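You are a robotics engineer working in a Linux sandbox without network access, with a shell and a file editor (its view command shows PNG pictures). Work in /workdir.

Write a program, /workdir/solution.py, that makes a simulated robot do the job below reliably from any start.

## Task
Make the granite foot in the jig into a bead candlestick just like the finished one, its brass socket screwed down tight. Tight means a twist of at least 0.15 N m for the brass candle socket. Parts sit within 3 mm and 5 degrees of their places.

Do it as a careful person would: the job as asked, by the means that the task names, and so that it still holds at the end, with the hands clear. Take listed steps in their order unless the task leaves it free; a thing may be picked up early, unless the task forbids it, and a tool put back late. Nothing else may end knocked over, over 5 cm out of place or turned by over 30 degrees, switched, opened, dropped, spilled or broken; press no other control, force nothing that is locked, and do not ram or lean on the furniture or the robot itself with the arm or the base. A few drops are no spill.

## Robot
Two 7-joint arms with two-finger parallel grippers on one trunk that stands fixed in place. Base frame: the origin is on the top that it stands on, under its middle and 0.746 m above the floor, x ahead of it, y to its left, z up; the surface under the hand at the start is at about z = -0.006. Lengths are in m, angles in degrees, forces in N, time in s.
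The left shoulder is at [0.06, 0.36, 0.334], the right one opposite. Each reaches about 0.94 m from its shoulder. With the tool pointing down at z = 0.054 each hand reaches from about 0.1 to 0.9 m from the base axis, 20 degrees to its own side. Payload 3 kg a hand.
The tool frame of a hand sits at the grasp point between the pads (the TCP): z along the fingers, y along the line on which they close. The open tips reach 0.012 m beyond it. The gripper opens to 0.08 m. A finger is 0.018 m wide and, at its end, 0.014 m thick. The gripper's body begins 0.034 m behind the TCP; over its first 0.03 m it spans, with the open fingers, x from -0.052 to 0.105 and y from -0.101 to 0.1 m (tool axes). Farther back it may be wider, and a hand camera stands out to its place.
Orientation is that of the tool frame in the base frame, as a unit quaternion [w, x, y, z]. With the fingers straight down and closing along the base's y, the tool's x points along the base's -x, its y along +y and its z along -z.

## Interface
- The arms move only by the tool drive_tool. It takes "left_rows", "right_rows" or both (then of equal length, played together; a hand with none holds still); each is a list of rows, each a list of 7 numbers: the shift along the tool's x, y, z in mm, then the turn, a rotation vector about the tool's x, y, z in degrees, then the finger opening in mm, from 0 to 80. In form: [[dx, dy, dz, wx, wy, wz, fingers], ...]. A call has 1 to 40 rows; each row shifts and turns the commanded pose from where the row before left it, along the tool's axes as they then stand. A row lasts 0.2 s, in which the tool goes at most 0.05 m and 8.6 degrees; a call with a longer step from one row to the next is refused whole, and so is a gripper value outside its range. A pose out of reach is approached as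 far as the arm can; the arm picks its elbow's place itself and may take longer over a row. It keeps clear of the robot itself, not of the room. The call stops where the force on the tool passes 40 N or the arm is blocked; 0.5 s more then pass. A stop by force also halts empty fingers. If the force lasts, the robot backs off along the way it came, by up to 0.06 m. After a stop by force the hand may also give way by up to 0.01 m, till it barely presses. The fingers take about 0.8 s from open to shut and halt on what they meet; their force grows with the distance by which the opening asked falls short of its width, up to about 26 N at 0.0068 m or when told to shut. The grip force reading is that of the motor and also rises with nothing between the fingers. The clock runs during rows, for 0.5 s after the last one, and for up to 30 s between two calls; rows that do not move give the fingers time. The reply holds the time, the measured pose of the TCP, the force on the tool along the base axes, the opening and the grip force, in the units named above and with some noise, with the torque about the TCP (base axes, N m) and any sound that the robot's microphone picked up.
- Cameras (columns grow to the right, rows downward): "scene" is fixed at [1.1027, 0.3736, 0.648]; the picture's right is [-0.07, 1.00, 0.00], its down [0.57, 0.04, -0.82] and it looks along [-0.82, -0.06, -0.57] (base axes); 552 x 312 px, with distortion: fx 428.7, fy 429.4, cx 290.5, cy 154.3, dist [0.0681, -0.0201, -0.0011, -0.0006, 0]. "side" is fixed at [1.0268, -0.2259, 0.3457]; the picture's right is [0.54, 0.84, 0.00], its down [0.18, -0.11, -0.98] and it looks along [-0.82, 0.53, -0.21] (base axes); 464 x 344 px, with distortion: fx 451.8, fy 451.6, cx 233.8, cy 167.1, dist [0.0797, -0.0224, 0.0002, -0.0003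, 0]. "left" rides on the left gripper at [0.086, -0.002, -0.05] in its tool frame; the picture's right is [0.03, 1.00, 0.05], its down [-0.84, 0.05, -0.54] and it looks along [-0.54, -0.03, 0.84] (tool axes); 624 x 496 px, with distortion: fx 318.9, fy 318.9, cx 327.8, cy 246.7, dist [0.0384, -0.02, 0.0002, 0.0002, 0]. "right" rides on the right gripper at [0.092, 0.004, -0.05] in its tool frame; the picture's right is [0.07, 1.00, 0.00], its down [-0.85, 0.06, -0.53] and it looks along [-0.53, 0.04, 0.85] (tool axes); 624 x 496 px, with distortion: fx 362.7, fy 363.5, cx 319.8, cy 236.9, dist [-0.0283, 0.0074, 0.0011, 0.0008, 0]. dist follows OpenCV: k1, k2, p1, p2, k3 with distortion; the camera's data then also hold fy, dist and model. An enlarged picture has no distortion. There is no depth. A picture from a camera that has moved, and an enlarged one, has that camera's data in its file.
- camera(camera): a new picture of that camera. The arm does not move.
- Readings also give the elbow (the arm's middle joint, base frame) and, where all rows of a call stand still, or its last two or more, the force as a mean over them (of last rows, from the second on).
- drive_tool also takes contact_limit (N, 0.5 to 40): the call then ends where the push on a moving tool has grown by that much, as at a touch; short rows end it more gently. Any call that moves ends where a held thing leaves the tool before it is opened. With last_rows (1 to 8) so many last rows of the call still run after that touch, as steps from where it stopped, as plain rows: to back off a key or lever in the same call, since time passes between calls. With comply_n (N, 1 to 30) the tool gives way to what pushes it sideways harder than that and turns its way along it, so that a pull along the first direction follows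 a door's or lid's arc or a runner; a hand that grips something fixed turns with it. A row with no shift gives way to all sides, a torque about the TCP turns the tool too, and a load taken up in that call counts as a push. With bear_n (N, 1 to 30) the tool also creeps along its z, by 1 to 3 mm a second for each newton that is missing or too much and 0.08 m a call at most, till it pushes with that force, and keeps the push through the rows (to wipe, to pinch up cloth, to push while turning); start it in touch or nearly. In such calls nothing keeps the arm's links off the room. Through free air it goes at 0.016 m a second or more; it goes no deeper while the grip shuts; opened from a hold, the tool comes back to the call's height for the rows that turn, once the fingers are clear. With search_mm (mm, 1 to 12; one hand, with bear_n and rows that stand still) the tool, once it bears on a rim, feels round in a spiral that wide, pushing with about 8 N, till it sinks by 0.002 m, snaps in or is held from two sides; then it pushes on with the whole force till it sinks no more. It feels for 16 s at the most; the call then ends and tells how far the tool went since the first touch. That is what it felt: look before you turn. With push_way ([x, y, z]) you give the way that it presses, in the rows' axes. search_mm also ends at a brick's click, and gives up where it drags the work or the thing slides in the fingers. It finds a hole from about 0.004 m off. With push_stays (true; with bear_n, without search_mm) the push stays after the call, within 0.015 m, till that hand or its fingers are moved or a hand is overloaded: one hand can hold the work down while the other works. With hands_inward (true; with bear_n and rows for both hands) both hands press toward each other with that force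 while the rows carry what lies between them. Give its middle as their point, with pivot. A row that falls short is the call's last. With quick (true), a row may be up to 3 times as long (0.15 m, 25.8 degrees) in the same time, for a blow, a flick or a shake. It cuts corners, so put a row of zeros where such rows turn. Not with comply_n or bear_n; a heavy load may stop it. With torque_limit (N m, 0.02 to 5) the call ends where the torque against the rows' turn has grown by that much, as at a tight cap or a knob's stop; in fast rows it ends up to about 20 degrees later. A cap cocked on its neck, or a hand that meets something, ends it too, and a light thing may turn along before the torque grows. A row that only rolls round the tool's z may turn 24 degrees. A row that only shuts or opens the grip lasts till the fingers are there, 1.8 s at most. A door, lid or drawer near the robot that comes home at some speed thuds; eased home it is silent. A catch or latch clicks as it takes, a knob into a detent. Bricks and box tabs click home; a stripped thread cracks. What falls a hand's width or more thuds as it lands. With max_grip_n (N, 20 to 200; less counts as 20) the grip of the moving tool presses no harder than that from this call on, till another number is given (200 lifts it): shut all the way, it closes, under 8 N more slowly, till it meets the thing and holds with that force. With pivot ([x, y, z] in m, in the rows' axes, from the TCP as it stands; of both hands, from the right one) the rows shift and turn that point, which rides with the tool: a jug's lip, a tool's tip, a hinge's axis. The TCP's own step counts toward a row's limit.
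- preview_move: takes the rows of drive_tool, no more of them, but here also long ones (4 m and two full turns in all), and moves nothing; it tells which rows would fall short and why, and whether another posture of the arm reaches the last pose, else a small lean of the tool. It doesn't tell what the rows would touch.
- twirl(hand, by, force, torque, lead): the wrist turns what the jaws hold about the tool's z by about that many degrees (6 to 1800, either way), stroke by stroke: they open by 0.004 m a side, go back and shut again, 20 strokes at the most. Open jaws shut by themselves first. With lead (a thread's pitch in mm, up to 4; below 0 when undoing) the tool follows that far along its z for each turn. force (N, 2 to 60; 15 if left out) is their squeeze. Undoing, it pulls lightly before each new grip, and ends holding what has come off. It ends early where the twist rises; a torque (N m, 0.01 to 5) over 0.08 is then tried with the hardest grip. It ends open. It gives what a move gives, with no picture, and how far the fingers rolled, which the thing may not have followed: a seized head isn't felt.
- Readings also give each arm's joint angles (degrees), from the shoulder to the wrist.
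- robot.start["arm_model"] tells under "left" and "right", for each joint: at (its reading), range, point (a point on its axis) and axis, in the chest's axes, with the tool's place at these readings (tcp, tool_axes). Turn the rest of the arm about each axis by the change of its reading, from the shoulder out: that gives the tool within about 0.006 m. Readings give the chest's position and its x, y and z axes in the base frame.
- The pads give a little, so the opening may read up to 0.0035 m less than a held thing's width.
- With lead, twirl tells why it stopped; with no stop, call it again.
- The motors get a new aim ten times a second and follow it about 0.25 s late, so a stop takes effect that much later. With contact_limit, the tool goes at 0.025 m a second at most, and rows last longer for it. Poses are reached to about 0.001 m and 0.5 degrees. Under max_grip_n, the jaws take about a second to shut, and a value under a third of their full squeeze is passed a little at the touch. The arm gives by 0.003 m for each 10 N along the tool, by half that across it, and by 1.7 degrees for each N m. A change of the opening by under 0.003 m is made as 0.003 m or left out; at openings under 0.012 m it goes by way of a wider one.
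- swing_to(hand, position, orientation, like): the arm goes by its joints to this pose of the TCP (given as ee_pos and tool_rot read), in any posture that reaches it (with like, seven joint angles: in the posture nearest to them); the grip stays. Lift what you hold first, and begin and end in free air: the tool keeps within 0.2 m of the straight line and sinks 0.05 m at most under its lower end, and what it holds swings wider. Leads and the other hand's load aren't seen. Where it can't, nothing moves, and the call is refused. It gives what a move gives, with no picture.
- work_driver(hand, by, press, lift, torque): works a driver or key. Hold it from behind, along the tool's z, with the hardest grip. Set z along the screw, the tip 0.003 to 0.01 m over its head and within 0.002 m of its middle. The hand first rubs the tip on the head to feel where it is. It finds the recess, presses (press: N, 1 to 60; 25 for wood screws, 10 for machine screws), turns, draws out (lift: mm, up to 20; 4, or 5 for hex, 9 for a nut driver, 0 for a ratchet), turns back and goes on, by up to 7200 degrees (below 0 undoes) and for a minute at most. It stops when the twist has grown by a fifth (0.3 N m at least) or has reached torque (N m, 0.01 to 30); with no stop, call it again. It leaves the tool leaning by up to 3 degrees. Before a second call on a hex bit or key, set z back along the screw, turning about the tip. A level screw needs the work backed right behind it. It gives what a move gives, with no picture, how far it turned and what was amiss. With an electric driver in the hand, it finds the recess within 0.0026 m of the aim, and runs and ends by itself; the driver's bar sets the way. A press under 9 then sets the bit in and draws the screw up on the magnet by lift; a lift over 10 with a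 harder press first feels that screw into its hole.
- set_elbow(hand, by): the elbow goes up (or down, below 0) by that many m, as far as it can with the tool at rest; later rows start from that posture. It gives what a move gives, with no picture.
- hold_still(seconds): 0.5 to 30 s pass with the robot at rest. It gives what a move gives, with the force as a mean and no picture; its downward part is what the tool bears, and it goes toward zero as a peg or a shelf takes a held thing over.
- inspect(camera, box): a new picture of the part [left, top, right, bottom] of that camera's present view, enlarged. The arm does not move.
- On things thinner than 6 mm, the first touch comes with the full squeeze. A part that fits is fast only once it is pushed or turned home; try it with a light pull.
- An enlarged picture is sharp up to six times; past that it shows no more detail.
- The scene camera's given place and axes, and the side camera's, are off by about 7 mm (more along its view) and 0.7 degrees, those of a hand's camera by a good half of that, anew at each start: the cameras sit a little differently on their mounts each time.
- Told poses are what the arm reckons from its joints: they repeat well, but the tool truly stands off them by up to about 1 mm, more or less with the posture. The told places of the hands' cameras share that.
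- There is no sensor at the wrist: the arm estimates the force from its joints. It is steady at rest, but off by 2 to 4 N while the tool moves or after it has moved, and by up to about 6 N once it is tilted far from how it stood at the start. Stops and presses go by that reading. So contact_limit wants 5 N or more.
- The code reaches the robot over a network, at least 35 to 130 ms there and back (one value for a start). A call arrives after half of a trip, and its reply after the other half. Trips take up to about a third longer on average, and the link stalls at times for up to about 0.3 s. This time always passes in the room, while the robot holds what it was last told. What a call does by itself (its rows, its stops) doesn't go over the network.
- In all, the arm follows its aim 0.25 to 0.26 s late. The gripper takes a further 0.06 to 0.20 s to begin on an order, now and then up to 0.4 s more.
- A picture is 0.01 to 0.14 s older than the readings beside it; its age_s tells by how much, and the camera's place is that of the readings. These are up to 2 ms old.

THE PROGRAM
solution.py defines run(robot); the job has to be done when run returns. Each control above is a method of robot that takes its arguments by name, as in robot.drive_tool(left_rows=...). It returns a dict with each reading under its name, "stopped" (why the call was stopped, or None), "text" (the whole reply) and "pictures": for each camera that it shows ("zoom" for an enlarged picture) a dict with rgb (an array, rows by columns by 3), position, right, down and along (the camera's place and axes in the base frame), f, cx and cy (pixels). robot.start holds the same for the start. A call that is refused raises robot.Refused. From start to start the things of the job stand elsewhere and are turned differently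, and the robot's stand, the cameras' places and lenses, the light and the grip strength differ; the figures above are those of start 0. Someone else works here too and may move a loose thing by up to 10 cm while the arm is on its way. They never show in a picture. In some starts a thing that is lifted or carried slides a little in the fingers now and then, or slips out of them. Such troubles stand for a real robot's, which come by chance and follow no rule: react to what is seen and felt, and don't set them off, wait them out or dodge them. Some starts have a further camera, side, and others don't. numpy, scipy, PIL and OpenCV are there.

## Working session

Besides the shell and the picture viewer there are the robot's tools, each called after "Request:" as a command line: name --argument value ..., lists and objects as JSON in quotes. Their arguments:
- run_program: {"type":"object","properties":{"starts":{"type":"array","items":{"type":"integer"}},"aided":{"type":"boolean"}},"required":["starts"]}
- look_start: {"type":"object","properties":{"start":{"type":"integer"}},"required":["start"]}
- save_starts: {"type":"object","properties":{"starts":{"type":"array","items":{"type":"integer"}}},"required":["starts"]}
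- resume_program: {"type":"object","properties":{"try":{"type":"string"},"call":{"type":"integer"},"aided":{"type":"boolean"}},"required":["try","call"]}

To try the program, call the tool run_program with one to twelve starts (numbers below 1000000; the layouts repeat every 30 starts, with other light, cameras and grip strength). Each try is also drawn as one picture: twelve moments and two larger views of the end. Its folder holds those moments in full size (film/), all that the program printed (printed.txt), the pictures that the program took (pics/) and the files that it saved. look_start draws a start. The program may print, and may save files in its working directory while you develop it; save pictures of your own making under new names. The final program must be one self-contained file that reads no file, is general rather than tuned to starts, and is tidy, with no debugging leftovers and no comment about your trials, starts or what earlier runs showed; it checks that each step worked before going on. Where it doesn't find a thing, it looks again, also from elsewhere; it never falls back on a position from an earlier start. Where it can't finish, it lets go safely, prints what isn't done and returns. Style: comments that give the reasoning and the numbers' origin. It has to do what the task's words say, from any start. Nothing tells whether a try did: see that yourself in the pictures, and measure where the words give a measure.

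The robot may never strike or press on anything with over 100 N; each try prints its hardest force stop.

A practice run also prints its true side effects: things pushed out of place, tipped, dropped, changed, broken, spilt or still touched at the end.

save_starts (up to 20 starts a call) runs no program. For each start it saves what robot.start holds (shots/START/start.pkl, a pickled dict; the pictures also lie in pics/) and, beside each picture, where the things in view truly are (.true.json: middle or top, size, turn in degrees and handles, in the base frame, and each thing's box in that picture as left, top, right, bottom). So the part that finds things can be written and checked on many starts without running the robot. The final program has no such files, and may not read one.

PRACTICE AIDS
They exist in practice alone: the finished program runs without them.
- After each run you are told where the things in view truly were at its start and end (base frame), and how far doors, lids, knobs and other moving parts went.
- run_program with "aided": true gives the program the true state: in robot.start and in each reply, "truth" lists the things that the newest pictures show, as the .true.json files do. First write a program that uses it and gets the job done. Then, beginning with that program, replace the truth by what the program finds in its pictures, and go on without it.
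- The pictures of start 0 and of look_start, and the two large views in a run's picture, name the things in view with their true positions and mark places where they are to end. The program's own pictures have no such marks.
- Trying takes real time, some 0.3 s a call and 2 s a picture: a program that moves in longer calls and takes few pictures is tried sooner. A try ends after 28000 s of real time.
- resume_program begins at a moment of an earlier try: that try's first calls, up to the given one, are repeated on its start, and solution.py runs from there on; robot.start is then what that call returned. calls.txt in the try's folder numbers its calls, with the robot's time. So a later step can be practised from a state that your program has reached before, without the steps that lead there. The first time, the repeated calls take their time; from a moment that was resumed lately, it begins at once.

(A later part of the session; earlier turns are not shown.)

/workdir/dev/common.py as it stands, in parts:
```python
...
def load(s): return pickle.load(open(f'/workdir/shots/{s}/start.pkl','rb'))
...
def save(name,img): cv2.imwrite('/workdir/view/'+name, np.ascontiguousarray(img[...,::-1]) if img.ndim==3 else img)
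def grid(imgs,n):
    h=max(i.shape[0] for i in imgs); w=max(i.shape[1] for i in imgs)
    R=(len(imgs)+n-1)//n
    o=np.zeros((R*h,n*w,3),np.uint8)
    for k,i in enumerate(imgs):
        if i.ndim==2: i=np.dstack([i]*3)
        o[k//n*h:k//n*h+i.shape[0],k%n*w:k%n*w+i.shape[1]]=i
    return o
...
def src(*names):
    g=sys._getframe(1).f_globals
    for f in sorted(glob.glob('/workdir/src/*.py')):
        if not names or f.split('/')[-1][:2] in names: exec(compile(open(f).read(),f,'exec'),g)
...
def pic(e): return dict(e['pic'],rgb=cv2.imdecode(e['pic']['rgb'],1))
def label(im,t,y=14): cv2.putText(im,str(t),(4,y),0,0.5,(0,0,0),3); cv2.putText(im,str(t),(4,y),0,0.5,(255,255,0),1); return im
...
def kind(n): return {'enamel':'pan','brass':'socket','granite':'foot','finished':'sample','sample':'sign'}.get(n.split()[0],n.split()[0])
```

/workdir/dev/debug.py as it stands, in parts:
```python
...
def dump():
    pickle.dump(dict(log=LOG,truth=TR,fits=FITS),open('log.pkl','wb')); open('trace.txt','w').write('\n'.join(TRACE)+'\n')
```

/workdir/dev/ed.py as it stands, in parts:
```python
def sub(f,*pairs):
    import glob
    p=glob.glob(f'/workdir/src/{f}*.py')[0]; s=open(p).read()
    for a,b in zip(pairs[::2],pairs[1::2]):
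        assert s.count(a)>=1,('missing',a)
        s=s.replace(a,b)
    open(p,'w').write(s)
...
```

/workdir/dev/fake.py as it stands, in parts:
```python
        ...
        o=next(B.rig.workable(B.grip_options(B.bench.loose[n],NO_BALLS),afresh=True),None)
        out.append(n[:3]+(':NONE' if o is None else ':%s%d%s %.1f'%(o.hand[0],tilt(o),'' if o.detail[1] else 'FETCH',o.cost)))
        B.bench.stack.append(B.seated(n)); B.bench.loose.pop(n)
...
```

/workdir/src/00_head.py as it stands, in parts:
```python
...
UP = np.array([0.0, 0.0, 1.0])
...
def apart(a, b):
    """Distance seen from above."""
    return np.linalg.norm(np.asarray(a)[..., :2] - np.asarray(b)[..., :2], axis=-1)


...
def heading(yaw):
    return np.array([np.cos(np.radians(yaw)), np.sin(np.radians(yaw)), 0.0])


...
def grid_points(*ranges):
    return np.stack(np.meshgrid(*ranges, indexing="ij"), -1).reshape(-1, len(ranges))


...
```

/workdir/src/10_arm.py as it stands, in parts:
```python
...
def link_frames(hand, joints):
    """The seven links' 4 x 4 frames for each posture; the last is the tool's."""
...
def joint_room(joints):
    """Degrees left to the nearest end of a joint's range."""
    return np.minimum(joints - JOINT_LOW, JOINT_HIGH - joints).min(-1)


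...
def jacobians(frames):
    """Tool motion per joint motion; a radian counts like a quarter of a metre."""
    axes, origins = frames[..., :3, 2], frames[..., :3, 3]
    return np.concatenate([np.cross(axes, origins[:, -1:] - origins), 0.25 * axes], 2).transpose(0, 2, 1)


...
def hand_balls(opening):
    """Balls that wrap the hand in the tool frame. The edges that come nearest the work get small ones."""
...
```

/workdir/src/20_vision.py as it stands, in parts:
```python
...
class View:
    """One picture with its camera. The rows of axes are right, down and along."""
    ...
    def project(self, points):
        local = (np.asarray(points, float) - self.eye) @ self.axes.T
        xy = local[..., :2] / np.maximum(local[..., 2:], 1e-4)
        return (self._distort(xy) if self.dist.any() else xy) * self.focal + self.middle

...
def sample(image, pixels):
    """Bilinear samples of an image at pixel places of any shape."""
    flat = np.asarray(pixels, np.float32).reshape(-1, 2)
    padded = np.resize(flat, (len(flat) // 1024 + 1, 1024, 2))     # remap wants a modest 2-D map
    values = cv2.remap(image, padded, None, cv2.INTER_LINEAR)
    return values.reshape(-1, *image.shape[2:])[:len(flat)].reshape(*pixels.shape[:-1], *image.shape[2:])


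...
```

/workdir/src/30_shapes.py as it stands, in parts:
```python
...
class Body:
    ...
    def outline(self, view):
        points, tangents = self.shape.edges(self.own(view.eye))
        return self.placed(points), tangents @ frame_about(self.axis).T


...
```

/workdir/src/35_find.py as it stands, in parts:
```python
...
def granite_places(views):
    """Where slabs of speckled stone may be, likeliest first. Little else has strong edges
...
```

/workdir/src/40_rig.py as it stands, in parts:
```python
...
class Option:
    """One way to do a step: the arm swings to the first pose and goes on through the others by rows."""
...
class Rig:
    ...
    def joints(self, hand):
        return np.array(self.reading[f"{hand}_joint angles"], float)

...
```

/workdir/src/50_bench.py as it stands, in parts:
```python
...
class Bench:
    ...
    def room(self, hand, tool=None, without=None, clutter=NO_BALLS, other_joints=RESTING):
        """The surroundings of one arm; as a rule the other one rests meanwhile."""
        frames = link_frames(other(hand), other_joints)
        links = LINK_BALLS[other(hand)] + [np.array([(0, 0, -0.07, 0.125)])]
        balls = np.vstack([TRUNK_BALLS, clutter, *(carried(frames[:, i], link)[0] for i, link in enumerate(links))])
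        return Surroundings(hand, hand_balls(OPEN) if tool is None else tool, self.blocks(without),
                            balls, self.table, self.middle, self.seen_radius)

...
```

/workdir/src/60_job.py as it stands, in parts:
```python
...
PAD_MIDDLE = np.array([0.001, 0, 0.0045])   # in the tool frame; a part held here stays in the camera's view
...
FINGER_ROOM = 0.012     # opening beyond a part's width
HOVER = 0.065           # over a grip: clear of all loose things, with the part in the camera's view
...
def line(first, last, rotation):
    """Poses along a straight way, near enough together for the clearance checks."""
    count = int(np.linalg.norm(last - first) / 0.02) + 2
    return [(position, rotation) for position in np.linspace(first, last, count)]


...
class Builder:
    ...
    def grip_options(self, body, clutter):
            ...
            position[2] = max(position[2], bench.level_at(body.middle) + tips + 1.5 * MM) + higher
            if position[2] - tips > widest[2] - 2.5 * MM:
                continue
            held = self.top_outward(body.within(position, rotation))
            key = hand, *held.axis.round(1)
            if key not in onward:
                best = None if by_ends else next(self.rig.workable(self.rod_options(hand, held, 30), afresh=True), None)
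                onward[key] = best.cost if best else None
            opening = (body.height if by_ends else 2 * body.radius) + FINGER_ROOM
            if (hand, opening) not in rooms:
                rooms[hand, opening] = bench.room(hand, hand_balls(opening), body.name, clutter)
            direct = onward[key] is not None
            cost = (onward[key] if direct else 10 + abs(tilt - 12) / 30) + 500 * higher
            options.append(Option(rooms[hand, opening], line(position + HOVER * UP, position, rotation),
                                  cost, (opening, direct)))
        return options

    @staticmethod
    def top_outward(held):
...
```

Request:
run_program --starts '[2,4,6,11,13,16,17,18,21,23,25,29]' --aided true

```text
start 2: the program ran to its end; ended at 129 s after 73 calls; force stops 0; side effects: none; picture: runs/021_start2/film.png
truly, at the start (base frame, m): teal clay bead middle [0.12, -0.167, 0.013], turned 72.0 degrees; cream clay bead middle [0.111, 0.001, 0.01], turned -92.0 degrees; red clay bead middle [0.123, -0.056, 0.015], turned 139.0 degrees; yellow clay bead middle [0.327, -0.139, 0.011], turned 143.0 degrees; blue clay bead middle [0.155, 0.147, 0.011], turned -7.0 degrees; enamel drip pan middle [0.378, 0.129, 0.005], turned 158.0 degrees; brass candle socket middle [0.209, -0.098, 0.015], turned 51.0 degrees; swift leaflet middle [0.505, -0.595, 0.122], turned 50.0 degrees; green clay bead middle [0.411, -0.01, 0.015], turned 139.0 degrees; purple clay bead middle [0.423, -0.12, 0.013], turned -165.0 degrees; sample sign middle [0.224, -0.366, 0.019], turned 132.0 degrees
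truly, at the end (base frame, m): teal clay bead middle [0.12, -0.167, 0.013], turned 72.0 degrees; cream clay bead middle [0.111, 0.001, 0.01], turned -92.0 degrees; red clay bead middle [0.123, -0.056, 0.015], turned 139.0 degrees; yellow clay bead middle [0.327, -0.139, 0.011], turned 143.0 degrees; blue clay bead middle [0.155, 0.147, 0.011], turned -7.0 degrees; enamel drip pan middle [0.378, 0.129, 0.005], turned 158.0 degrees; brass candle socket middle [0.209, -0.098, 0.015], turned 51.0 degrees
6 refused of 44

start 4: the program ran to its end; ended at 158 s after 83 calls; force stops 0; side effects: none; picture: runs/021_start4/film.png
truly, at the start (base frame, m): teal clay bead middle [0.193, -0.091, 0.004], turned 70.0 degrees; cream clay bead middle [0.047, -0.078, 0.002], turned 180.0 degrees; red clay bead middle [0.243, -0.054, 0.006], turned 99.0 degrees; yellow clay bead middle [0.222, 0.048, 0.003], turned -118.0 degrees; blue clay bead middle [0.068, 0.199, 0.002], turned -21.0 degrees; enamel drip pan middle [-0.076, -0.122, -0.003], turned 123.0 degrees; brass candle socket middle [0.06, 0.075, 0.006], turned 72.0 degrees; letter e block middle [0.578, 0.346, 0.003], turned 51.0 degrees; letter y block middle [0.525, 0.399, 0.003], turned 44.0 degrees; letter h block middle [0.575, 0.447, 0.003], turned 39.0 degrees; letter d block middle [0.67, 0.361, 0.004], turned 33.0 degrees; letter o block middle [0.468, 0.465, 0.003], turned 45.0 degrees; letter s block middle [0.522, 0.501, 0.007], turned -137.0 degrees; letter a block middle [0.645, 0.502, 0.004], turned 40.0 degrees; letter d block middle [0.581, 0.579, 0.004], turned -110.0 degrees; letter d block middle [0.451, 0.59, 0.004], turned 39.0 degrees
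truly, at the end (base frame, m): teal clay bead middle [0.193, -0.091, 0.004], turned 70.0 degrees; cream clay bead middle [0.047, -0.078, 0.002], turned 180.0 degrees; red clay bead middle [0.243, -0.054, 0.006], turned 99.0 degrees; yellow clay bead middle [0.222, 0.048, 0.003], turned -118.0 degrees; blue clay bead middle [0.068, 0.199, 0.002], turned -21.0 degrees; enamel drip pan middle [-0.076, -0.122, -0.003], turned 123.0 degrees; brass candle socket middle [0.06, 0.075, 0.006], turned 72.0 degrees
1 refused of 44

start 6: the program ran to its end; ended at 145 s after 81 calls; force stops 0; side effects: none; picture: runs/021_start6/film.png
truly, at the start (base frame, m): teal clay bead middle [0.361, 0.251, 0.003], turned 38.0 degrees; cream clay bead middle [0.306, -0.253, 0.001], turned -27.0 degrees; red clay bead middle [0.34, 0.082, 0.005], turned -59.0 degrees; yellow clay bead middle [0.338, -0.093, 0.002], turned -80.0 degrees; blue clay bead middle [0.271, -0.198, 0.002], turned 89.0 degrees; enamel drip pan middle [0.094, -0.066, -0.004], turned -102.0 degrees; brass candle socket middle [0.279, 0.076, 0.005], turned -122.0 degrees; finished candlestick middle [0.54, -0.068, 0.085], turned -111.0 degrees; swift leaflet middle [0.562, 0.534, 0.134], turned 174.0 degrees; sample sign middle [0.526, 0.144, 0.01], turned -61.0 degrees; purple clay bead middle [0.262, 0.286, 0.003], turned -94.0 degrees
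truly, at the end (base frame, m): teal clay bead middle [0.361, 0.251, 0.003], turned 38.0 degrees; cream clay bead middle [0.306, -0.253, 0.001], turned -27.0 degrees; red clay bead middle [0.34, 0.082, 0.005], turned -59.0 degrees; yellow clay bead middle [0.338, -0.093, 0.002], turned -80.0 degrees; blue clay bead middle [0.271, -0.198, 0.002], turned 89.0 degrees; enamel drip pan middle [0.094, -0.066, -0.004], turned -102.0 degrees; brass candle socket middle [0.279, 0.076, 0.005], turned -122.0 degrees
2 refused of 44

start 11: the program ran to its end; ended at 134 s after 67 calls; force stops 0; side effects: none; picture: runs/021_start11/film.png
truly, at the start (base frame, m): teal clay bead middle [0.089, -0.067, 0.006], turned 65.0 degrees; cream clay bead middle [0.061, 0.064, 0.003], turned -180.0 degrees; red clay bead middle [0.04, -0.088, 0.008], turned 62.0 degrees; yellow clay bead middle [0.361, -0.195, 0.004], turned -118.0 degrees; blue clay bead middle [0.215, 0.095, 0.004], turned 171.0 degrees; enamel drip pan middle [0.251, 0.234, -0.001], turned -153.0 degrees; brass candle socket middle [0.446, 0.039, 0.007], turned -125.0 degrees; finished candlestick middle [0.543, 0.061, 0.089], turned -79.0 degrees; sample sign middle [0.395, 0.247, 0.013], turned -61.0 degrees; letter o block middle [0.42, -0.513, 0.011], turned 68.0 degrees; letter d block middle [0.486, -0.538, 0.005], turned -49.0 degrees; letter y block middle [0.316, -0.486, 0.006], turned -107.0 degrees
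truly, at the end (base frame, m): teal clay bead middle [0.089, -0.067, 0.006], turned 65.0 degrees; cream clay bead middle [0.061, 0.064, 0.003], turned -180.0 degrees; red clay bead middle [0.04, -0.088, 0.008], turned 62.0 degrees; yellow clay bead middle [0.361, -0.195, 0.004], turned -118.0 degrees; blue clay bead middle [0.215, 0.095, 0.004], turned 171.0 degrees; enamel drip pan middle [0.251, 0.234, -0.001], turned -153.0 degrees; brass candle socket middle [0.446, 0.039, 0.007], turned -125.0 degrees
2 refused of 44

start 13: the program ran to its end; ended at 170 s after 87 calls; force stops 0; side effects: none; picture: runs/021_start13/film.png
truly, at the start (base frame, m): teal clay bead middle [0.202, 0.092, 0.011], turned -74.0 degrees; cream clay bead middle [0.128, -0.123, 0.008], turned -26.0 degrees; red clay bead middle [0.392, 0.088, 0.012], turned 13.0 degrees; yellow clay bead middle [0.082, 0.068, 0.009], turned -143.0 degrees; blue clay bead middle [0.082, 0.158, 0.009], turned -18.0 degrees; enamel drip pan middle [0.188, -0.276, 0.004], turned -72.0 degrees; brass candle socket middle [0.241, -0.138, 0.012], turned -133.0 degrees; purple clay bead middle [0.374, -0.253, 0.011], turned -166.0 degrees; green clay bead middle [0.338, -0.093, 0.012], turned 178.0 degrees
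truly, at the end (base frame, m): teal clay bead middle [0.202, 0.092, 0.011], turned -74.0 degrees; cream clay bead middle [0.128, -0.123, 0.008], turned -26.0 degrees; red clay bead middle [0.392, 0.088, 0.012], turned 13.0 degrees; yellow clay bead middle [0.082, 0.068, 0.009], turned -143.0 degrees; blue clay bead middle [0.082, 0.158, 0.009], turned -18.0 degrees; enamel drip pan middle [0.188, -0.276, 0.004], turned -72.0 degrees; brass candle socket middle [0.241, -0.138, 0.012], turned -133.0 degrees
2 refused of 44

start 16: the program ran to its end; ended at 143 s after 77 calls; force stops 0; side effects: none; picture: runs/021_start16/film.png
truly, at the start (base frame, m): teal clay bead middle [0.407, 0.231, 0.01], turned -109.0 degrees; cream clay bead middle [0.282, -0.084, 0.007], turned -30.0 degrees; red clay bead middle [0.386, 0.183, 0.011], turned -34.0 degrees; yellow clay bead middle [0.191, 0.285, 0.008], turned -111.0 degrees; blue clay bead middle [0.162, 0.037, 0.008], turned -79.0 degrees; enamel drip pan middle [0.469, 0.158, 0.003], turned 97.0 degrees; brass candle socket middle [0.372, 0.308, 0.011], turned -44.0 degrees; finished candlestick middle [0.46, -0.058, 0.087], turned -106.0 degrees; sample sign middle [0.586, 0.149, 0.015], turned -171.0 degrees; purple clay bead middle [0.474, 0.278, 0.01], turned 166.0 degrees; green clay bead middle [0.277, 0.323, 0.011], turned -163.0 degrees
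truly, at the end (base frame, m): teal clay bead middle [0.407, 0.231, 0.01], turned -109.0 degrees; cream clay bead middle [0.282, -0.084, 0.007], turned -30.0 degrees; red clay bead middle [0.386, 0.183, 0.011], turned -34.0 degrees; yellow clay bead middle [0.191, 0.285, 0.008], turned -111.0 degrees; blue clay bead middle [0.162, 0.037, 0.008], turned -79.0 degrees; enamel drip pan middle [0.469, 0.158, 0.003], turned 97.0 degrees; brass candle socket middle [0.372, 0.308, 0.011], turned -44.0 degrees
3 refused of 44

start 17: the program ran to its end; ended at 130 s after 68 calls; force stops 0; side effects: none; picture: runs/021_start17/film.png
truly, at the start (base frame, m): teal clay bead middle [0.211, 0.302, 0.012], turned -148.0 degrees; cream clay bead middle [0.184, 0.474, 0.008], turned 117.0 degrees; red clay bead middle [0.476, 0.668, 0.013], turned 160.0 degrees; yellow clay bead middle [0.18, 0.402, 0.009], turned 9.0 degrees; blue clay bead middle [0.197, 0.548, 0.009], turned 7.0 degrees; enamel drip pan middle [0.428, 0.414, 0.004], turned -132.0 degrees; brass candle socket middle [0.35, 0.63, 0.013], turned 109.0 degrees; green clay bead middle [0.225, 0.655, 0.013], turned -46.0 degrees; purple clay bead middle [0.284, 0.797, 0.012], turned -89.0 degrees; letter o block middle [0.352, -0.068, 0.016], turned 89.0 degrees; letter d block middle [0.428, -0.157, 0.009], turned -99.0 degrees
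truly, at the end (base frame, m): teal clay bead middle [0.211, 0.302, 0.012], turned -148.0 degrees; cream clay bead middle [0.184, 0.474, 0.008], turned 117.0 degrees; red clay bead middle [0.476, 0.668, 0.013], turned 160.0 degrees; yellow clay bead middle [0.18, 0.402, 0.009], turned 9.0 degrees; blue clay bead middle [0.197, 0.548, 0.009], turned 7.0 degrees; enamel drip pan middle [0.428, 0.414, 0.004], turned -132.0 degrees; brass candle socket middle [0.35, 0.63, 0.013], turned 109.0 degrees
2 refused of 44

start 18: the program ran to its end; ended at 150 s after 77 calls; force stops 0; side effects: none; picture: runs/021_start18/film.png
truly, at the start (base frame, m): teal clay bead middle [0.172, 0.211, 0.009], turned -20.0 degrees; cream clay bead middle [0.362, 0.184, 0.006], turned 63.0 degrees; red clay bead middle [0.279, 0.113, 0.011], turned -153.0 degrees; yellow clay bead middle [0.289, -0.016, 0.007], turned 178.0 degrees; blue clay bead middle [0.108, -0.13, 0.007], turned 76.0 degrees; enamel drip pan middle [-0.092, -0.152, 0.002], turned -34.0 degrees; brass candle socket middle [0.115, -0.053, 0.01], turned -27.0 degrees; letter e block middle [0.616, 0.427, 0.009], turned 108.0 degrees; letter y block middle [0.528, 0.465, 0.009], turned 1.0 degrees; letter d block middle [0.672, 0.493, 0.009], turned -1.0 degrees; letter h block middle [0.585, 0.54, 0.009], turned 46.0 degrees; letter o block middle [0.473, 0.542, 0.014], turned -111.0 degrees; letter s block middle [0.526, 0.586, 0.013], turned -130.0 degrees; letter a block middle [0.638, 0.619, 0.008], turned 24.0 degrees
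truly, at the end (base frame, m): teal clay bead middle [0.172, 0.211, 0.009], turned -20.0 degrees; cream clay bead middle [0.362, 0.184, 0.006], turned 63.0 degrees; red clay bead middle [0.279, 0.113, 0.011], turned -153.0 degrees; yellow clay bead middle [0.289, -0.016, 0.007], turned 178.0 degrees; blue clay bead middle [0.108, -0.13, 0.007], turned 76.0 degrees; enamel drip pan middle [-0.092, -0.152, 0.002], turned -34.0 degrees; brass candle socket middle [0.115, -0.053, 0.01], turned -27.0 degrees
2 refused of 44

start 21: the program ran to its end; ended at 128 s after 68 calls; force stops 0; side effects: none; picture: runs/021_start21/film.png
truly, at the start (base frame, m): teal clay bead middle [0.039, -0.127, 0.003], turned 18.0 degrees; cream clay bead middle [0.247, 0.195, 0.001], turned -83.0 degrees; red clay bead middle [0.342, -0.126, 0.005], turned -85.0 degrees; yellow clay bead middle [0.095, -0.093, 0.002], turned 123.0 degrees; blue clay bead middle [0.402, 0.222, 0.002], turned -2.0 degrees; enamel drip pan middle [0.361, -0.005, -0.004], turned -153.0 degrees; brass candle socket middle [0.467, 0.003, 0.005], turned -167.0 degrees; finished candlestick middle [0.535, -0.059, 0.087], turned -87.0 degrees; sample sign middle [0.506, 0.178, 0.01], turned -92.0 degrees
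truly, at the end (base frame, m): teal clay bead middle [0.039, -0.127, 0.003], turned 18.0 degrees; cream clay bead middle [0.247, 0.195, 0.001], turned -83.0 degrees; red clay bead middle [0.342, -0.126, 0.005], turned -85.0 degrees; yellow clay bead middle [0.095, -0.093, 0.002], turned 123.0 degrees; blue clay bead middle [0.402, 0.222, 0.002], turned -2.0 degrees; enamel drip pan middle [0.361, -0.005, -0.004], turned -153.0 degrees; brass candle socket middle [0.467, 0.003, 0.005], turned -167.0 degrees
4 refused of 44

start 23: the program ran to its end; ended at 125 s after 70 calls; force stops 0; side effects: none; picture: runs/021_start23/film.png
truly, at the start (base frame, m): teal clay bead middle [0.214, 0.178, 0.011], turned -159.0 degrees; cream clay bead middle [0.101, -0.146, 0.008], turned 88.0 degrees; red clay bead middle [0.404, 0.103, 0.012], turned -73.0 degrees; yellow clay bead middle [0.273, 0.215, 0.009], turned 103.0 degrees; blue clay bead middle [0.107, 0.093, 0.009], turned -158.0 degrees; enamel drip pan middle [0.252, -0.132, 0.003], turned 67.0 degrees; brass candle socket middle [0.258, 0.141, 0.012], turned -101.0 degrees; letter o block middle [0.506, 0.521, 0.008], turned 39.0 degrees; letter y block middle [0.564, 0.451, 0.009], turned 46.0 degrees; letter s block middle [0.557, 0.552, 0.012], turned -135.0 degrees; letter h block middle [0.632, 0.486, 0.009], turned 70.0 degrees; letter d block middle [0.478, 0.628, 0.008], turned 60.0 degrees; letter e block middle [0.667, 0.364, 0.01], turned 95.0 degrees; letter d block middle [0.616, 0.621, 0.008], turned -155.0 degrees; letter a block middle [0.694, 0.55, 0.01], turned 29.0 degrees; letter d block middle [0.724, 0.428, 0.008], turned 35.0 degrees
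truly, at the end (base frame, m): teal clay bead middle [0.214, 0.178, 0.011], turned -159.0 degrees; cream clay bead middle [0.101, -0.146, 0.008], turned 88.0 degrees; red clay bead middle [0.404, 0.103, 0.012], turned -73.0 degrees; yellow clay bead middle [0.273, 0.215, 0.009], turned 103.0 degrees; blue clay bead middle [0.107, 0.093, 0.009], turned -158.0 degrees; enamel drip pan middle [0.252, -0.132, 0.003], turned 67.0 degrees; brass candle socket middle [0.258, 0.141, 0.012], turned -101.0 degrees
3 refused of 44

start 25: the program ran to its end; ended at 129 s after 64 calls; force stops 0; side effects: none; picture: runs/021_start25/film.png
truly, at the start (base frame, m): teal clay bead middle [0.345, -0.012, 0.01], turned -130.0 degrees; cream clay bead middle [0.075, -0.202, 0.007], turned 3.0 degrees; red clay bead middle [0.272, 0.184, 0.012], turned 179.0 degrees; yellow clay bead middle [0.054, -0.064, 0.008], turned 119.0 degrees; blue clay bead middle [0.286, 0.114, 0.008], turned -159.0 degrees; enamel drip pan middle [0.269, -0.195, 0.002], turned -71.0 degrees; brass candle socket middle [0.164, -0.243, 0.012], turned 137.0 degrees; letter y block middle [0.564, 0.363, 0.007], turned 59.0 degrees; letter e block middle [0.628, 0.324, 0.007], turned 52.0 degrees; letter o block middle [0.523, 0.43, 0.007], turned 50.0 degrees; letter d block middle [0.704, 0.321, 0.008], turned 88.0 degrees; letter h block middle [0.63, 0.434, 0.007], turned 56.0 degrees; letter s block middle [0.571, 0.479, 0.009], turned 44.0 degrees; letter a block middle [0.687, 0.472, 0.008], turned 55.0 degrees; letter d block middle [0.531, 0.555, 0.008], turned 58.0 degrees; letter d block middle [0.62, 0.55, 0.008], turned -102.0 degrees
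truly, at the end (base frame, m): teal clay bead middle [0.345, -0.012, 0.01], turned -130.0 degrees; cream clay bead middle [0.075, -0.202, 0.007], turned 3.0 degrees; red clay bead middle [0.272, 0.184, 0.012], turned 179.0 degrees; yellow clay bead middle [0.054, -0.064, 0.008], turned 119.0 degrees; blue clay bead middle [0.286, 0.114, 0.008], turned -159.0 degrees; enamel drip pan middle [0.269, -0.195, 0.002], turned -71.0 degrees; brass candle socket middle [0.164, -0.243, 0.012], turned 137.0 degrees
2 refused of 44

start 29: the program ran to its end; ended at 152 s after 82 calls; force stops 0; side effects: none; picture: runs/021_start29/film.png
truly, at the start (base frame, m): teal clay bead middle [0.438, 0.063, 0.005], turned -47.0 degrees; cream clay bead middle [0.124, -0.002, 0.003], turned 90.0 degrees; red clay bead middle [0.154, 0.221, 0.007], turned 134.0 degrees; yellow clay bead middle [0.286, 0.191, 0.003], turned 72.0 degrees; blue clay bead middle [0.404, 0.023, 0.003], turned 75.0 degrees; enamel drip pan middle [0.338, -0.157, -0.002], turned 19.0 degrees; brass candle socket middle [0.143, -0.129, 0.007], turned 169.0 degrees; letter o block middle [0.593, 0.479, 0.005], turned 47.0 degrees; letter y block middle [0.673, 0.393, 0.004], turned 62.0 degrees; letter h block middle [0.695, 0.47, 0.004], turned 37.0 degrees; letter s block middle [0.639, 0.544, 0.008], turned -137.0 degrees; letter e block middle [0.752, 0.352, 0.004], turned 31.0 degrees; letter d block middle [0.695, 0.572, 0.004], turned -138.0 degrees; letter d block middle [0.788, 0.417, 0.004], turned 34.0 degrees; letter d block middle [0.59, 0.617, 0.004], turned 60.0 degrees; letter a block middle [0.775, 0.526, 0.004], turned 31.0 degrees
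truly, at the end (base frame, m): teal clay bead middle [0.438, 0.063, 0.005], turned -47.0 degrees; cream clay bead middle [0.124, -0.002, 0.003], turned 90.0 degrees; red clay bead middle [0.154, 0.221, 0.007], turned 134.0 degrees; yellow clay bead middle [0.286, 0.191, 0.003], turned 72.0 degrees; blue clay bead middle [0.404, 0.023, 0.003], turned 75.0 degrees; enamel drip pan middle [0.338, -0.157, -0.002], turned 19.0 degrees; brass candle socket middle [0.143, -0.129, 0.007], turned 169.0 degrees
0 refused of 44
```

```bash
cd /workdir/dev && cat > sw.py <<'EOF'
from common import *
src()
np.set_printoptions(suppress=True,linewidth=200)
extra={}
O=[]
for d in sorted(glob.glob('/workdir/runs/021_*')):
    s=int(d.split('start')[-1]); D=pickle.load(open(d+'/log.pkl','rb'))
    extra[str(s)]={kind(n):t for n,t in D['truth'].items() if any(w in n for w in ('clay bead','drip pan','candle','granite foot','sample sign'))}
    O+=pickle.load(open(d+'/swings.pkl','rb'))
json.dump(extra,open('/workdir/dev/extra.json','w'))
def w(h,j): return np.linalg.svd(jacobians(link_frames(h,j)),compute_uv=False)[0,-1]
for h,a,b,r,e,g in O:
    dev=np.abs(r-b).max()
    if e: print('REF' if 'no way' in e else e[20:60],h[0],b.round().astype(int),'w %.3f'%w(h,b),'room %d'%joint_room(b),'from w %.3f room %d'%(w(h,a),joint_room(a)),'g %.3f'%g,link_frames(h,b)[0,6,:3,3].round(2))
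ok=[(np.abs(r-b).max(),w(h,b),joint_room(b),b,r,h) for h,a,b,r,e,g in O if not e]
d=np.array([o[0] for o in ok]); print(np.percentile(d,[50,75,90,95,99]))
for o in sorted(ok,key=lambda o:-o[0])[:14]: print('dev %d w %.3f room %d'%o[:3],o[5][0],o[3].round().astype(int),o[4].round().astype(int))
EOF
python sw.py
```

```text
REF l [-130  -70   -9  106  -53  -28  -33] w 0.053 room 5 from w 0.089 room 33 g 0.034 [0.16 0.31 1.07]
REF l [-81 -51 -81 152  79 115 -47] w 0.106 room 22 from w 0.119 room 38 g 0.013 [-0.17  0.56  0.54]
REF l [-112  -50   67   14  -61  139    2] w 0.020 room 7 from w 0.076 room 47 g 0.045 [0.25 0.11 0.89]
REF r [ -40    2   29  134   84  174 -161] w 0.061 room 5 from w 0.149 room 33 g 0.032 [ 0.35 -0.31  0.56]
REF l [-91 -30  24 154 -92 108 -62] w 0.114 room 19 from w 0.103 room 63 g 0.045 [-0.02  0.71  0.53]
REF l [-159   35  159  116  128  147 -177] w 0.147 room 5 from w 0.123 room 12 g 0.045 [0.19 0.32 0.89]
REF r [-108  -69   -4  155   41   37 -163] w 0.120 room 18 from w 0.118 room 20 g 0.045 [-0.04 -0.68  0.6 ]
REF l [-124  -81   18  161  -74  100  -57] w 0.126 room 12 from w 0.148 room 29 g 0.037 [-0.12  0.4   0.61]
REF l [-156  -61   12  113  -50  106  -39] w 0.139 room 7 from w 0.126 room 38 g 0.045 [-0.1   0.35  0.79]
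REF r [-159   25   13  107 -156  122   46] w 0.143 room 5 from w 0.134 room 11 g 0.014 [-0.55 -0.62  0.56]
REF r [-119  -87  -26  137 -118   18   87] w 0.063 room 12 from w 0.095 room 17 g 0.016 [-0.19 -0.34  0.84]
REF l [-145   19   -8  100  -81  142    4] w 0.143 room 19 from w 0.094 room 37 g 0.044 [-0.42  0.4   0.53]
REF l [ -76   26   -3  100 -159  142 -116] w 0.135 room 5 from w 0.101 room 25 g 0.036 [0.11 0.95 0.64]
REF l [ -89  -21  -25   87 -118  135  -27] w 0.108 room 43 from w 0.078 room 5 g 0.016 [-0.26  0.43  0.9 ]
REF r [  14  -85   -2  160 -134  -28 -195] w 0.092 room 5 from w 0.076 room 8 g 0.025 [ 0.24 -0.2   0.54]
REF r [   1  -85  -20  130 -148    6 -188] w 0.087 room 13 from w 0.076 room 8 g 0.023 [ 0.16 -0.51  0.86]
REF r [   8  -53   35  169 -120  134 -204] w 0.086 room 5 from w 0.124 room 5 g 0.036 [ 0.23 -0.3   0.66]
REF l [-123   30  -10   65  -41  -10 -107] w 0.025 room 22 from w 0.067 room 60 g 0.045 [-0.4   1.04  0.69]
REF r [-105  -24    9  169 -127  156  -76] w 0.076 room 5 from w 0.103 room 24 g 0.025 [-0.08 -0.57  0.58]
REF r [ -71  -68   16  128 -159   65  -55] w 0.133 room 5 from w 0.142 room 6 g 0.034 [ 0.21 -0.42  0.99]
REF r [-131  -85  -12  157   42  115  -96] w 0.154 room 14 from w 0.158 room 13 g 0.025 [ 0.09 -0.5   0.51]
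REF r [-95 -41 -40 154 122 120 -52] w 0.105 room 19 from w 0.114 room 42 g 0.045 [-0.09 -0.63  0.69]
REF r [-145  -67  -42  142  111  101 -167] w 0.130 room 19 from w 0.111 room 33 g 0.015 [-0.13 -0.3   0.82]
REF r [-123  -61   -6  129  159  -28 -170] w 0.111 room 5 from w 0.064 room 22 g 0.045 [-0.18 -0.53  0.68]
REF l [ -97  -60   35  141 -109  115  -21] w 0.129 room 32 from w 0.148 room 50 g 0.045 [0.12 0.51 0.81]
REF r [-110   21   67   27  108  149  111] w 0.004 room 8 from w 0.003 room 3 g 0.044 [ 0.16 -0.49  0.94]
REF l [-66  59  -3  38  56  -1 114] w 0.024 room 5 from w 0.077 room 5 g 0.045 [0.34 1.23 0.5 ]
REF l [ -85  -57  -49  169   70  113 -167] w 0.096 room 5 from w 0.129 room 17 g 0.021 [0.1  0.55 0.52]
REF r [-75 -61   4 144 -81 151 111] w 0.114 room 8 from w 0.142 room 13 g 0.040 [-0.09 -0.41  0.65]
[  2.6          5.06195468  10.46872383  24.65759863 142.94363355]
dev 308 w 0.091 room 5 r [-104  -73   21  110  159   21  114] [  -6  -56   -2  115 -150   35  -20]
dev 249 w 0.119 room 5 l [ -68  -44  -56  152  150  163 -204] [   6   40 -135  146 -100  127 -130]
dev 242 w 0.070 room 5 l [ -32  -52  -53   78 -150  -28  -30] [-81 -42 -29 109  92  32 115]
dev 150 w 0.051 room 5 l [ -10   78 -159  169  -74   15  -82] [-130  -71   -8  168 -100   70  -79]
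dev 146 w 0.110 room 5 r [-159  -51   -2  160 -129  102 -121] [ -75   96 -139  153  -95   18  -92]
dev 142 w 0.093 room 5 r [ -25  -47   56  123   11  -28 -201] [  40  -26   13  112 -131   27  -97]
dev 112 w 0.144 room 28 l [-102  -70   -7  127  108   80  -55] [   5  -65   -4   96  157  -33 -168]
dev 111 w 0.067 room 5 r [  22  -87   -7  122   82  174 -139] [134 -72  15 132  36  88 -93]
dev 102 w 0.139 room 5 l [ -20  -52  -59  111 -159  101 -187] [ -33   50 -124  105  -74   23 -154]
dev 98 w 0.115 room 5 r [-141  -75   24  108  120   52 -204] [ -60  -41   17  114   22  -10 -170]
dev 80 w 0.129 room 18 l [-146  -61   19  119  -64   67  -16] [ -65  -49   -2  119 -112  123  -14]
dev 70 w 0.059 room 32 l [-63 -44 -63 116 -58  -1 -94] [ -79  -12  -71   95 -102  -33  -24]
dev 66 w 0.025 room 33 r [  -8   -8  -70   82 -100    0 -103] [ -16    9  -73   62 -147  -16  -37]
dev 47 w 0.061 room 17 r [-113  -81   13  138  -83   19  -50] [ -65  -71   11  139 -105   60  -53]
```

```bash
cd /workdir/dev && cat > sw2.py <<'EOF'
from common import *
src()
import matplotlib; matplotlib.use('Agg'); import matplotlib.pyplot as plt
EOF
python sw2.py 2>&1 | tail -1
cat > sw2.py <<'EOF'
from common import *
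src()
O=[]
for d in sorted(glob.glob('/workdir/runs/021_*')): O+=pickle.load(open(d+'/swings.pkl','rb'))
def plot(xs,ys,cs,name):
    im=np.full((400,400,3),255,np.uint8); xs=np.array(xs); ys=np.array(ys)
    for c in (0,1,2):
      for x,y,k in zip(xs,ys,cs):
        if k==c: cv2.circle(im,(int(10+380*(x-xs.min())/np.ptp(xs)),int(390-360*(y-ys.min())/np.ptp(ys))),2+(k>0)*2,[(0,160,0),(255,0,0),(0,0,255)][k],-1)
    return label(im,name+' x %.2f..%.2f y %.2f..%.2f'%(xs.min(),xs.max(),ys.min(),ys.max()))
O=[o for o in O if joint_room(o[2])>6 and joint_room(o[1])>6]
cs=[1 if e else 2 if np.abs(r-b).max()>30 else 0 for h,a,b,r,e,g in O]
B=np.array([o[2] for o in O]); F=np.array([link_frames(o[0],o[2])[0] for o in O]); sg=np.array([1 if o[0]=='left' else -1 for o in O])
P=F[:,6,:3,3]
print(len(O),sum(c>0 for c in cs))
save('log.png',grid([plot(B[:,6],B[:,5],cs,'j7,j6'),plot(B[:,4],B[:,5],cs,'j5,j6'),plot(B[:,3],B[:,5],cs,'j4,j6'),plot(B[:,0],B[:,1],cs,'j1,j2'),
  plot(P[:,0],P[:,1]*sg,cs,'x,y'),plot(F[:,6,2,2],P[:,2],cs,'toolz.z,z'),plot(F[:,6,0,2],F[:,6,1,2]*sg,cs,'toolz.x,y'),plot([np.abs(o[1]-o[2]).max() for o in O],[o[5] for o in O],cs,'step,g')],4))
EOF
python sw2.py
```

```text
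ModuleNotFoundError: No module named 'matplotlib'
273 22
```

View /workdir/view/log.png

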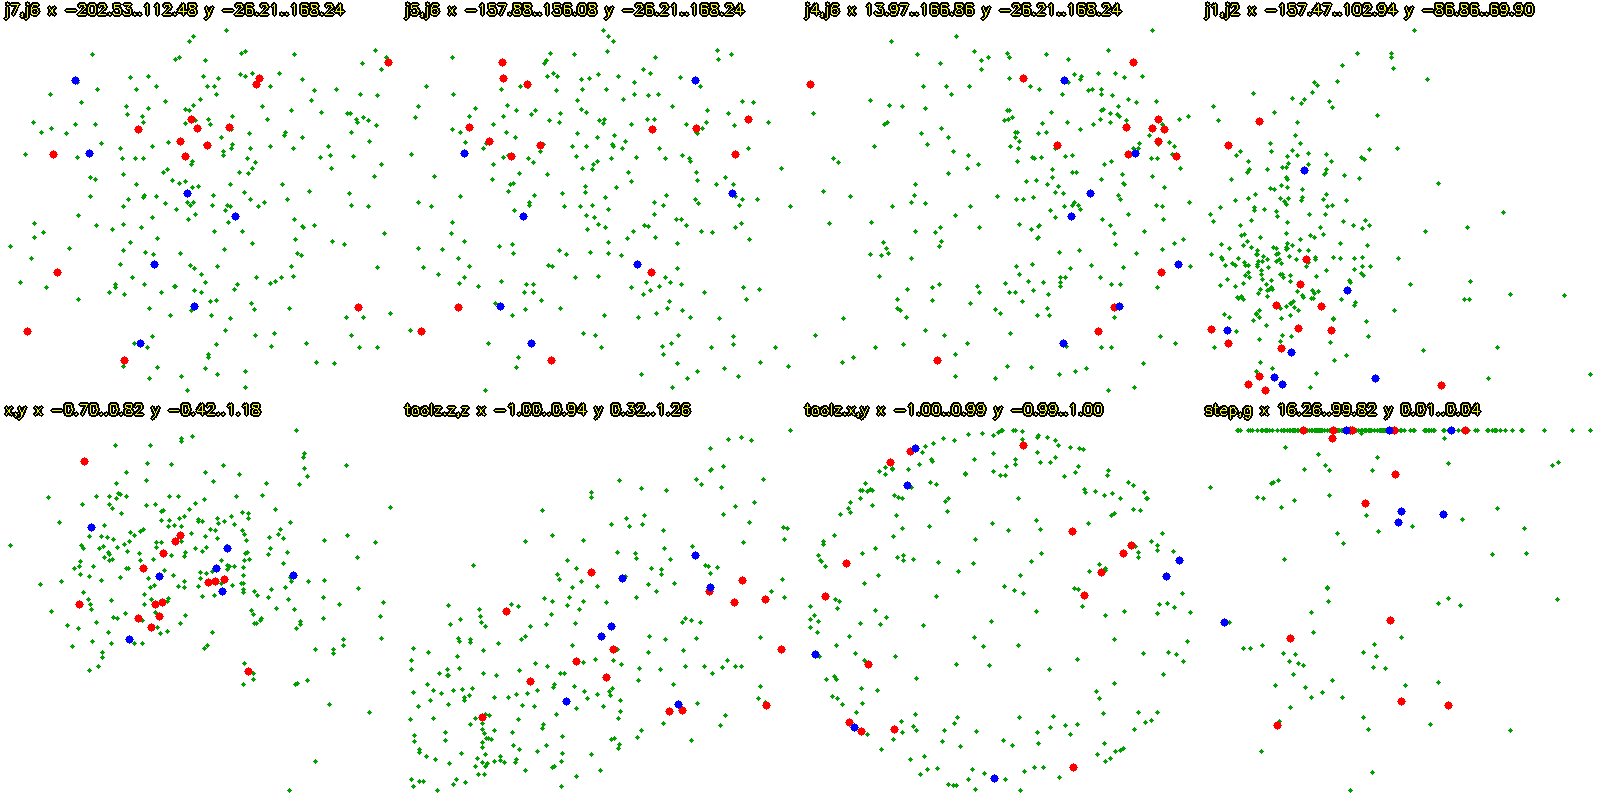

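```bash
cd /workdir
cat dev/ed.py; cd dev; python - <<'EOF'
from ed import *
sub('60','''            opening = (body.height if by_ends else 2 * body.radius) + FINGER_ROOM
            if (hand, opening) not in rooms:
                rooms[hand, opening] = bench.room(hand, hand_balls(opening), body.name, clutter)
            direct = onward[key] is not None
            cost = (onward[key] if direct else 10 + abs(tilt - 12) / 30) + 500 * higher
            options.append(Option(rooms[hand, opening], line(position + HOVER * UP, position, rotation),
                                  cost, (opening, direct)))
''','''            opening = (body.height if by_ends else 2 * body.radius) + FINGER_ROOM
            if (hand, opening) not in rooms:
                tool = np.vstack([hand_balls(opening), [*PAD_MIDDLE, 0.011]])
                rooms[hand, opening] = bench.room(hand, tool, body.name, clutter)
            direct = onward[key] is not None
            cost = (onward[key] if direct else 10 + abs(tilt - 12) / 30) + 500 * higher
            for slant in (0, -0.8, 0.8):    # a slanting way gets under the mast's bracket
                poses = line(position + HOVER * (UP + slant * heading(yaw)), position, rotation)
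                options.append(Option(rooms[hand, opening], poses, cost + 1.5 * abs(slant), (opening, direct)))
''')
s=open('fake.py').read()
s=s.replace("'' if o.detail[1] else 'FETCH',o.cost)))","('' if o.detail[1] else 'FETCH')+'/'*int(apart(o.poses[0][0],o.poses[-1][0])>.01),o.cost)+(str(o.joints.round().astype(int)).replace('  ',' ') if o and (abs(o.joints[2])>50 or abs(o.joints[4])>90 or joint_room(o.joints)<10) else '')))")
open('fake.py','w').write(s)
EOF
(python fake.py "[2,4,6,11,13]" > /tmp/a.txt &  python fake.py "[18,21,23,25,29,17]" > /tmp/b.txt; wait; cat /tmp/a.txt /tmp/b.txt)
```

```text
def sub(f,*pairs):
    import glob
    p=glob.glob(f'/workdir/src/{f}*.py')[0]; s=open(p).read()
    for a,b in zip(pairs[::2],pairs[1::2]):
        assert s.count(a)>=1,('missing',a)
        s=s.replace(a,b)
    open(p,'w').write(s)
def fn(f,name,new):
    """replace a whole def (method or function) by new text"""
    import glob,ast
    p=glob.glob(f'/workdir/src/{f}*.py')[0]; s=open(p).read()
    n=[n for n in ast.walk(ast.parse(s)) if isinstance(n,ast.FunctionDef) and n.name==name]
    assert len(n)==1,(name,len(n)); n=n[0]
    L=s.split('\n'); a=min([n.lineno]+[d.lineno for d in n.decorator_list])-1; b=n.end_lineno
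    new=new.strip('\n')
    if not new:
        while b<len(L) and not L[b].strip(): b+=1
    L[a:b]=new.split('\n') if new else []
    open(p,'w').write('\n'.join(L))
2 no foot
4 no foot
6 tea:l38 0.7 cre:r38 1.4 red:l38 0.6 yel:l25 0.9 blu:l25 0.5 pan:l-24 1.5 soc:r-24 1.5 25s
11 no foot
13 no foot
18 no foot
21 tea:l38 1.1 cre:r38 1.3 red:l38 0.5 yel:l25 1.7 blu:l25 0.5 pan:l25 0.0 soc:l-12FETCH 11.1 25s
23 no foot
25 no foot
29 no foot
17 no foot
```

```bash
cd /workdir/dev && python - <<'EOF'
from common import *
src()
j=json.load(open(glob.glob('/workdir/shots/4/pics/*scene.true.json')[0])); print({k:(v if k!='things' else v[0]) for k,v in j.items()})
ims=[]
for d in sorted(glob.glob('/workdir/runs/021_*'),key=lambda d:int(d.split('start')[-1])):
    s=int(d.split('start')[-1]); D=pickle.load(open(d+'/log.pkl','rb'))
    vs=[View(pic(e)) for e in D['log'][2:]]
    print(s,len(vs),[p[:2].round(3).tolist() for p in granite_places(vs)][:3])
    v=vs[-1] if s==17 else vs[0]
    g=grid_points(np.arange(0.6,-0.15,-0.002),np.arange(0.4,-0.4,-0.002)+(0.45 if s==17 else 0),[0.02]).reshape(375,400,3)
    im=sample(v.rgb,v.project(g)).copy(); im[::50,::5]=255; im[::5,::50]=255
    ims.append(label(im,s))
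save('log.png',grid(ims,4))
EOF
```

```text
{'time_s': 0.0, 'things': {'name': 'teal clay bead', 'centre': [0.193, -0.091, 0.004], 'size': [0.03, 0.03, 0.026], 'yaw': 70.0, 'tilt': 0, 'foot_top_z': [-0.008, 0.017], 'box': [311, 174, 323, 186]}}
2 4 [[0.219, 0.026], [0.052, -0.191]]
4 4 [[0.146, -0.003], [-0.089, 0.163], [-0.126, -0.043]]
6 4 [[0.518, -0.075], [0.228, -0.053]]
11 4 [[0.227, 0.005], [0.531, 0.052]]
13 4 [[0.179, -0.041], [0.057, -0.142]]
16 4 []
17 4 []
18 4 [[0.215, 0.026], [0.082, 0.153]]
21 4 [[0.206, -0.034], [0.5, -0.059]]
23 4 [[0.196, 0.025], [-0.048, 0.136]]
25 4 [[0.202, -0.031], [-0.029, 0.166]]
29 4 [[0.249, 0.027], [0.134, 0.078]]
```

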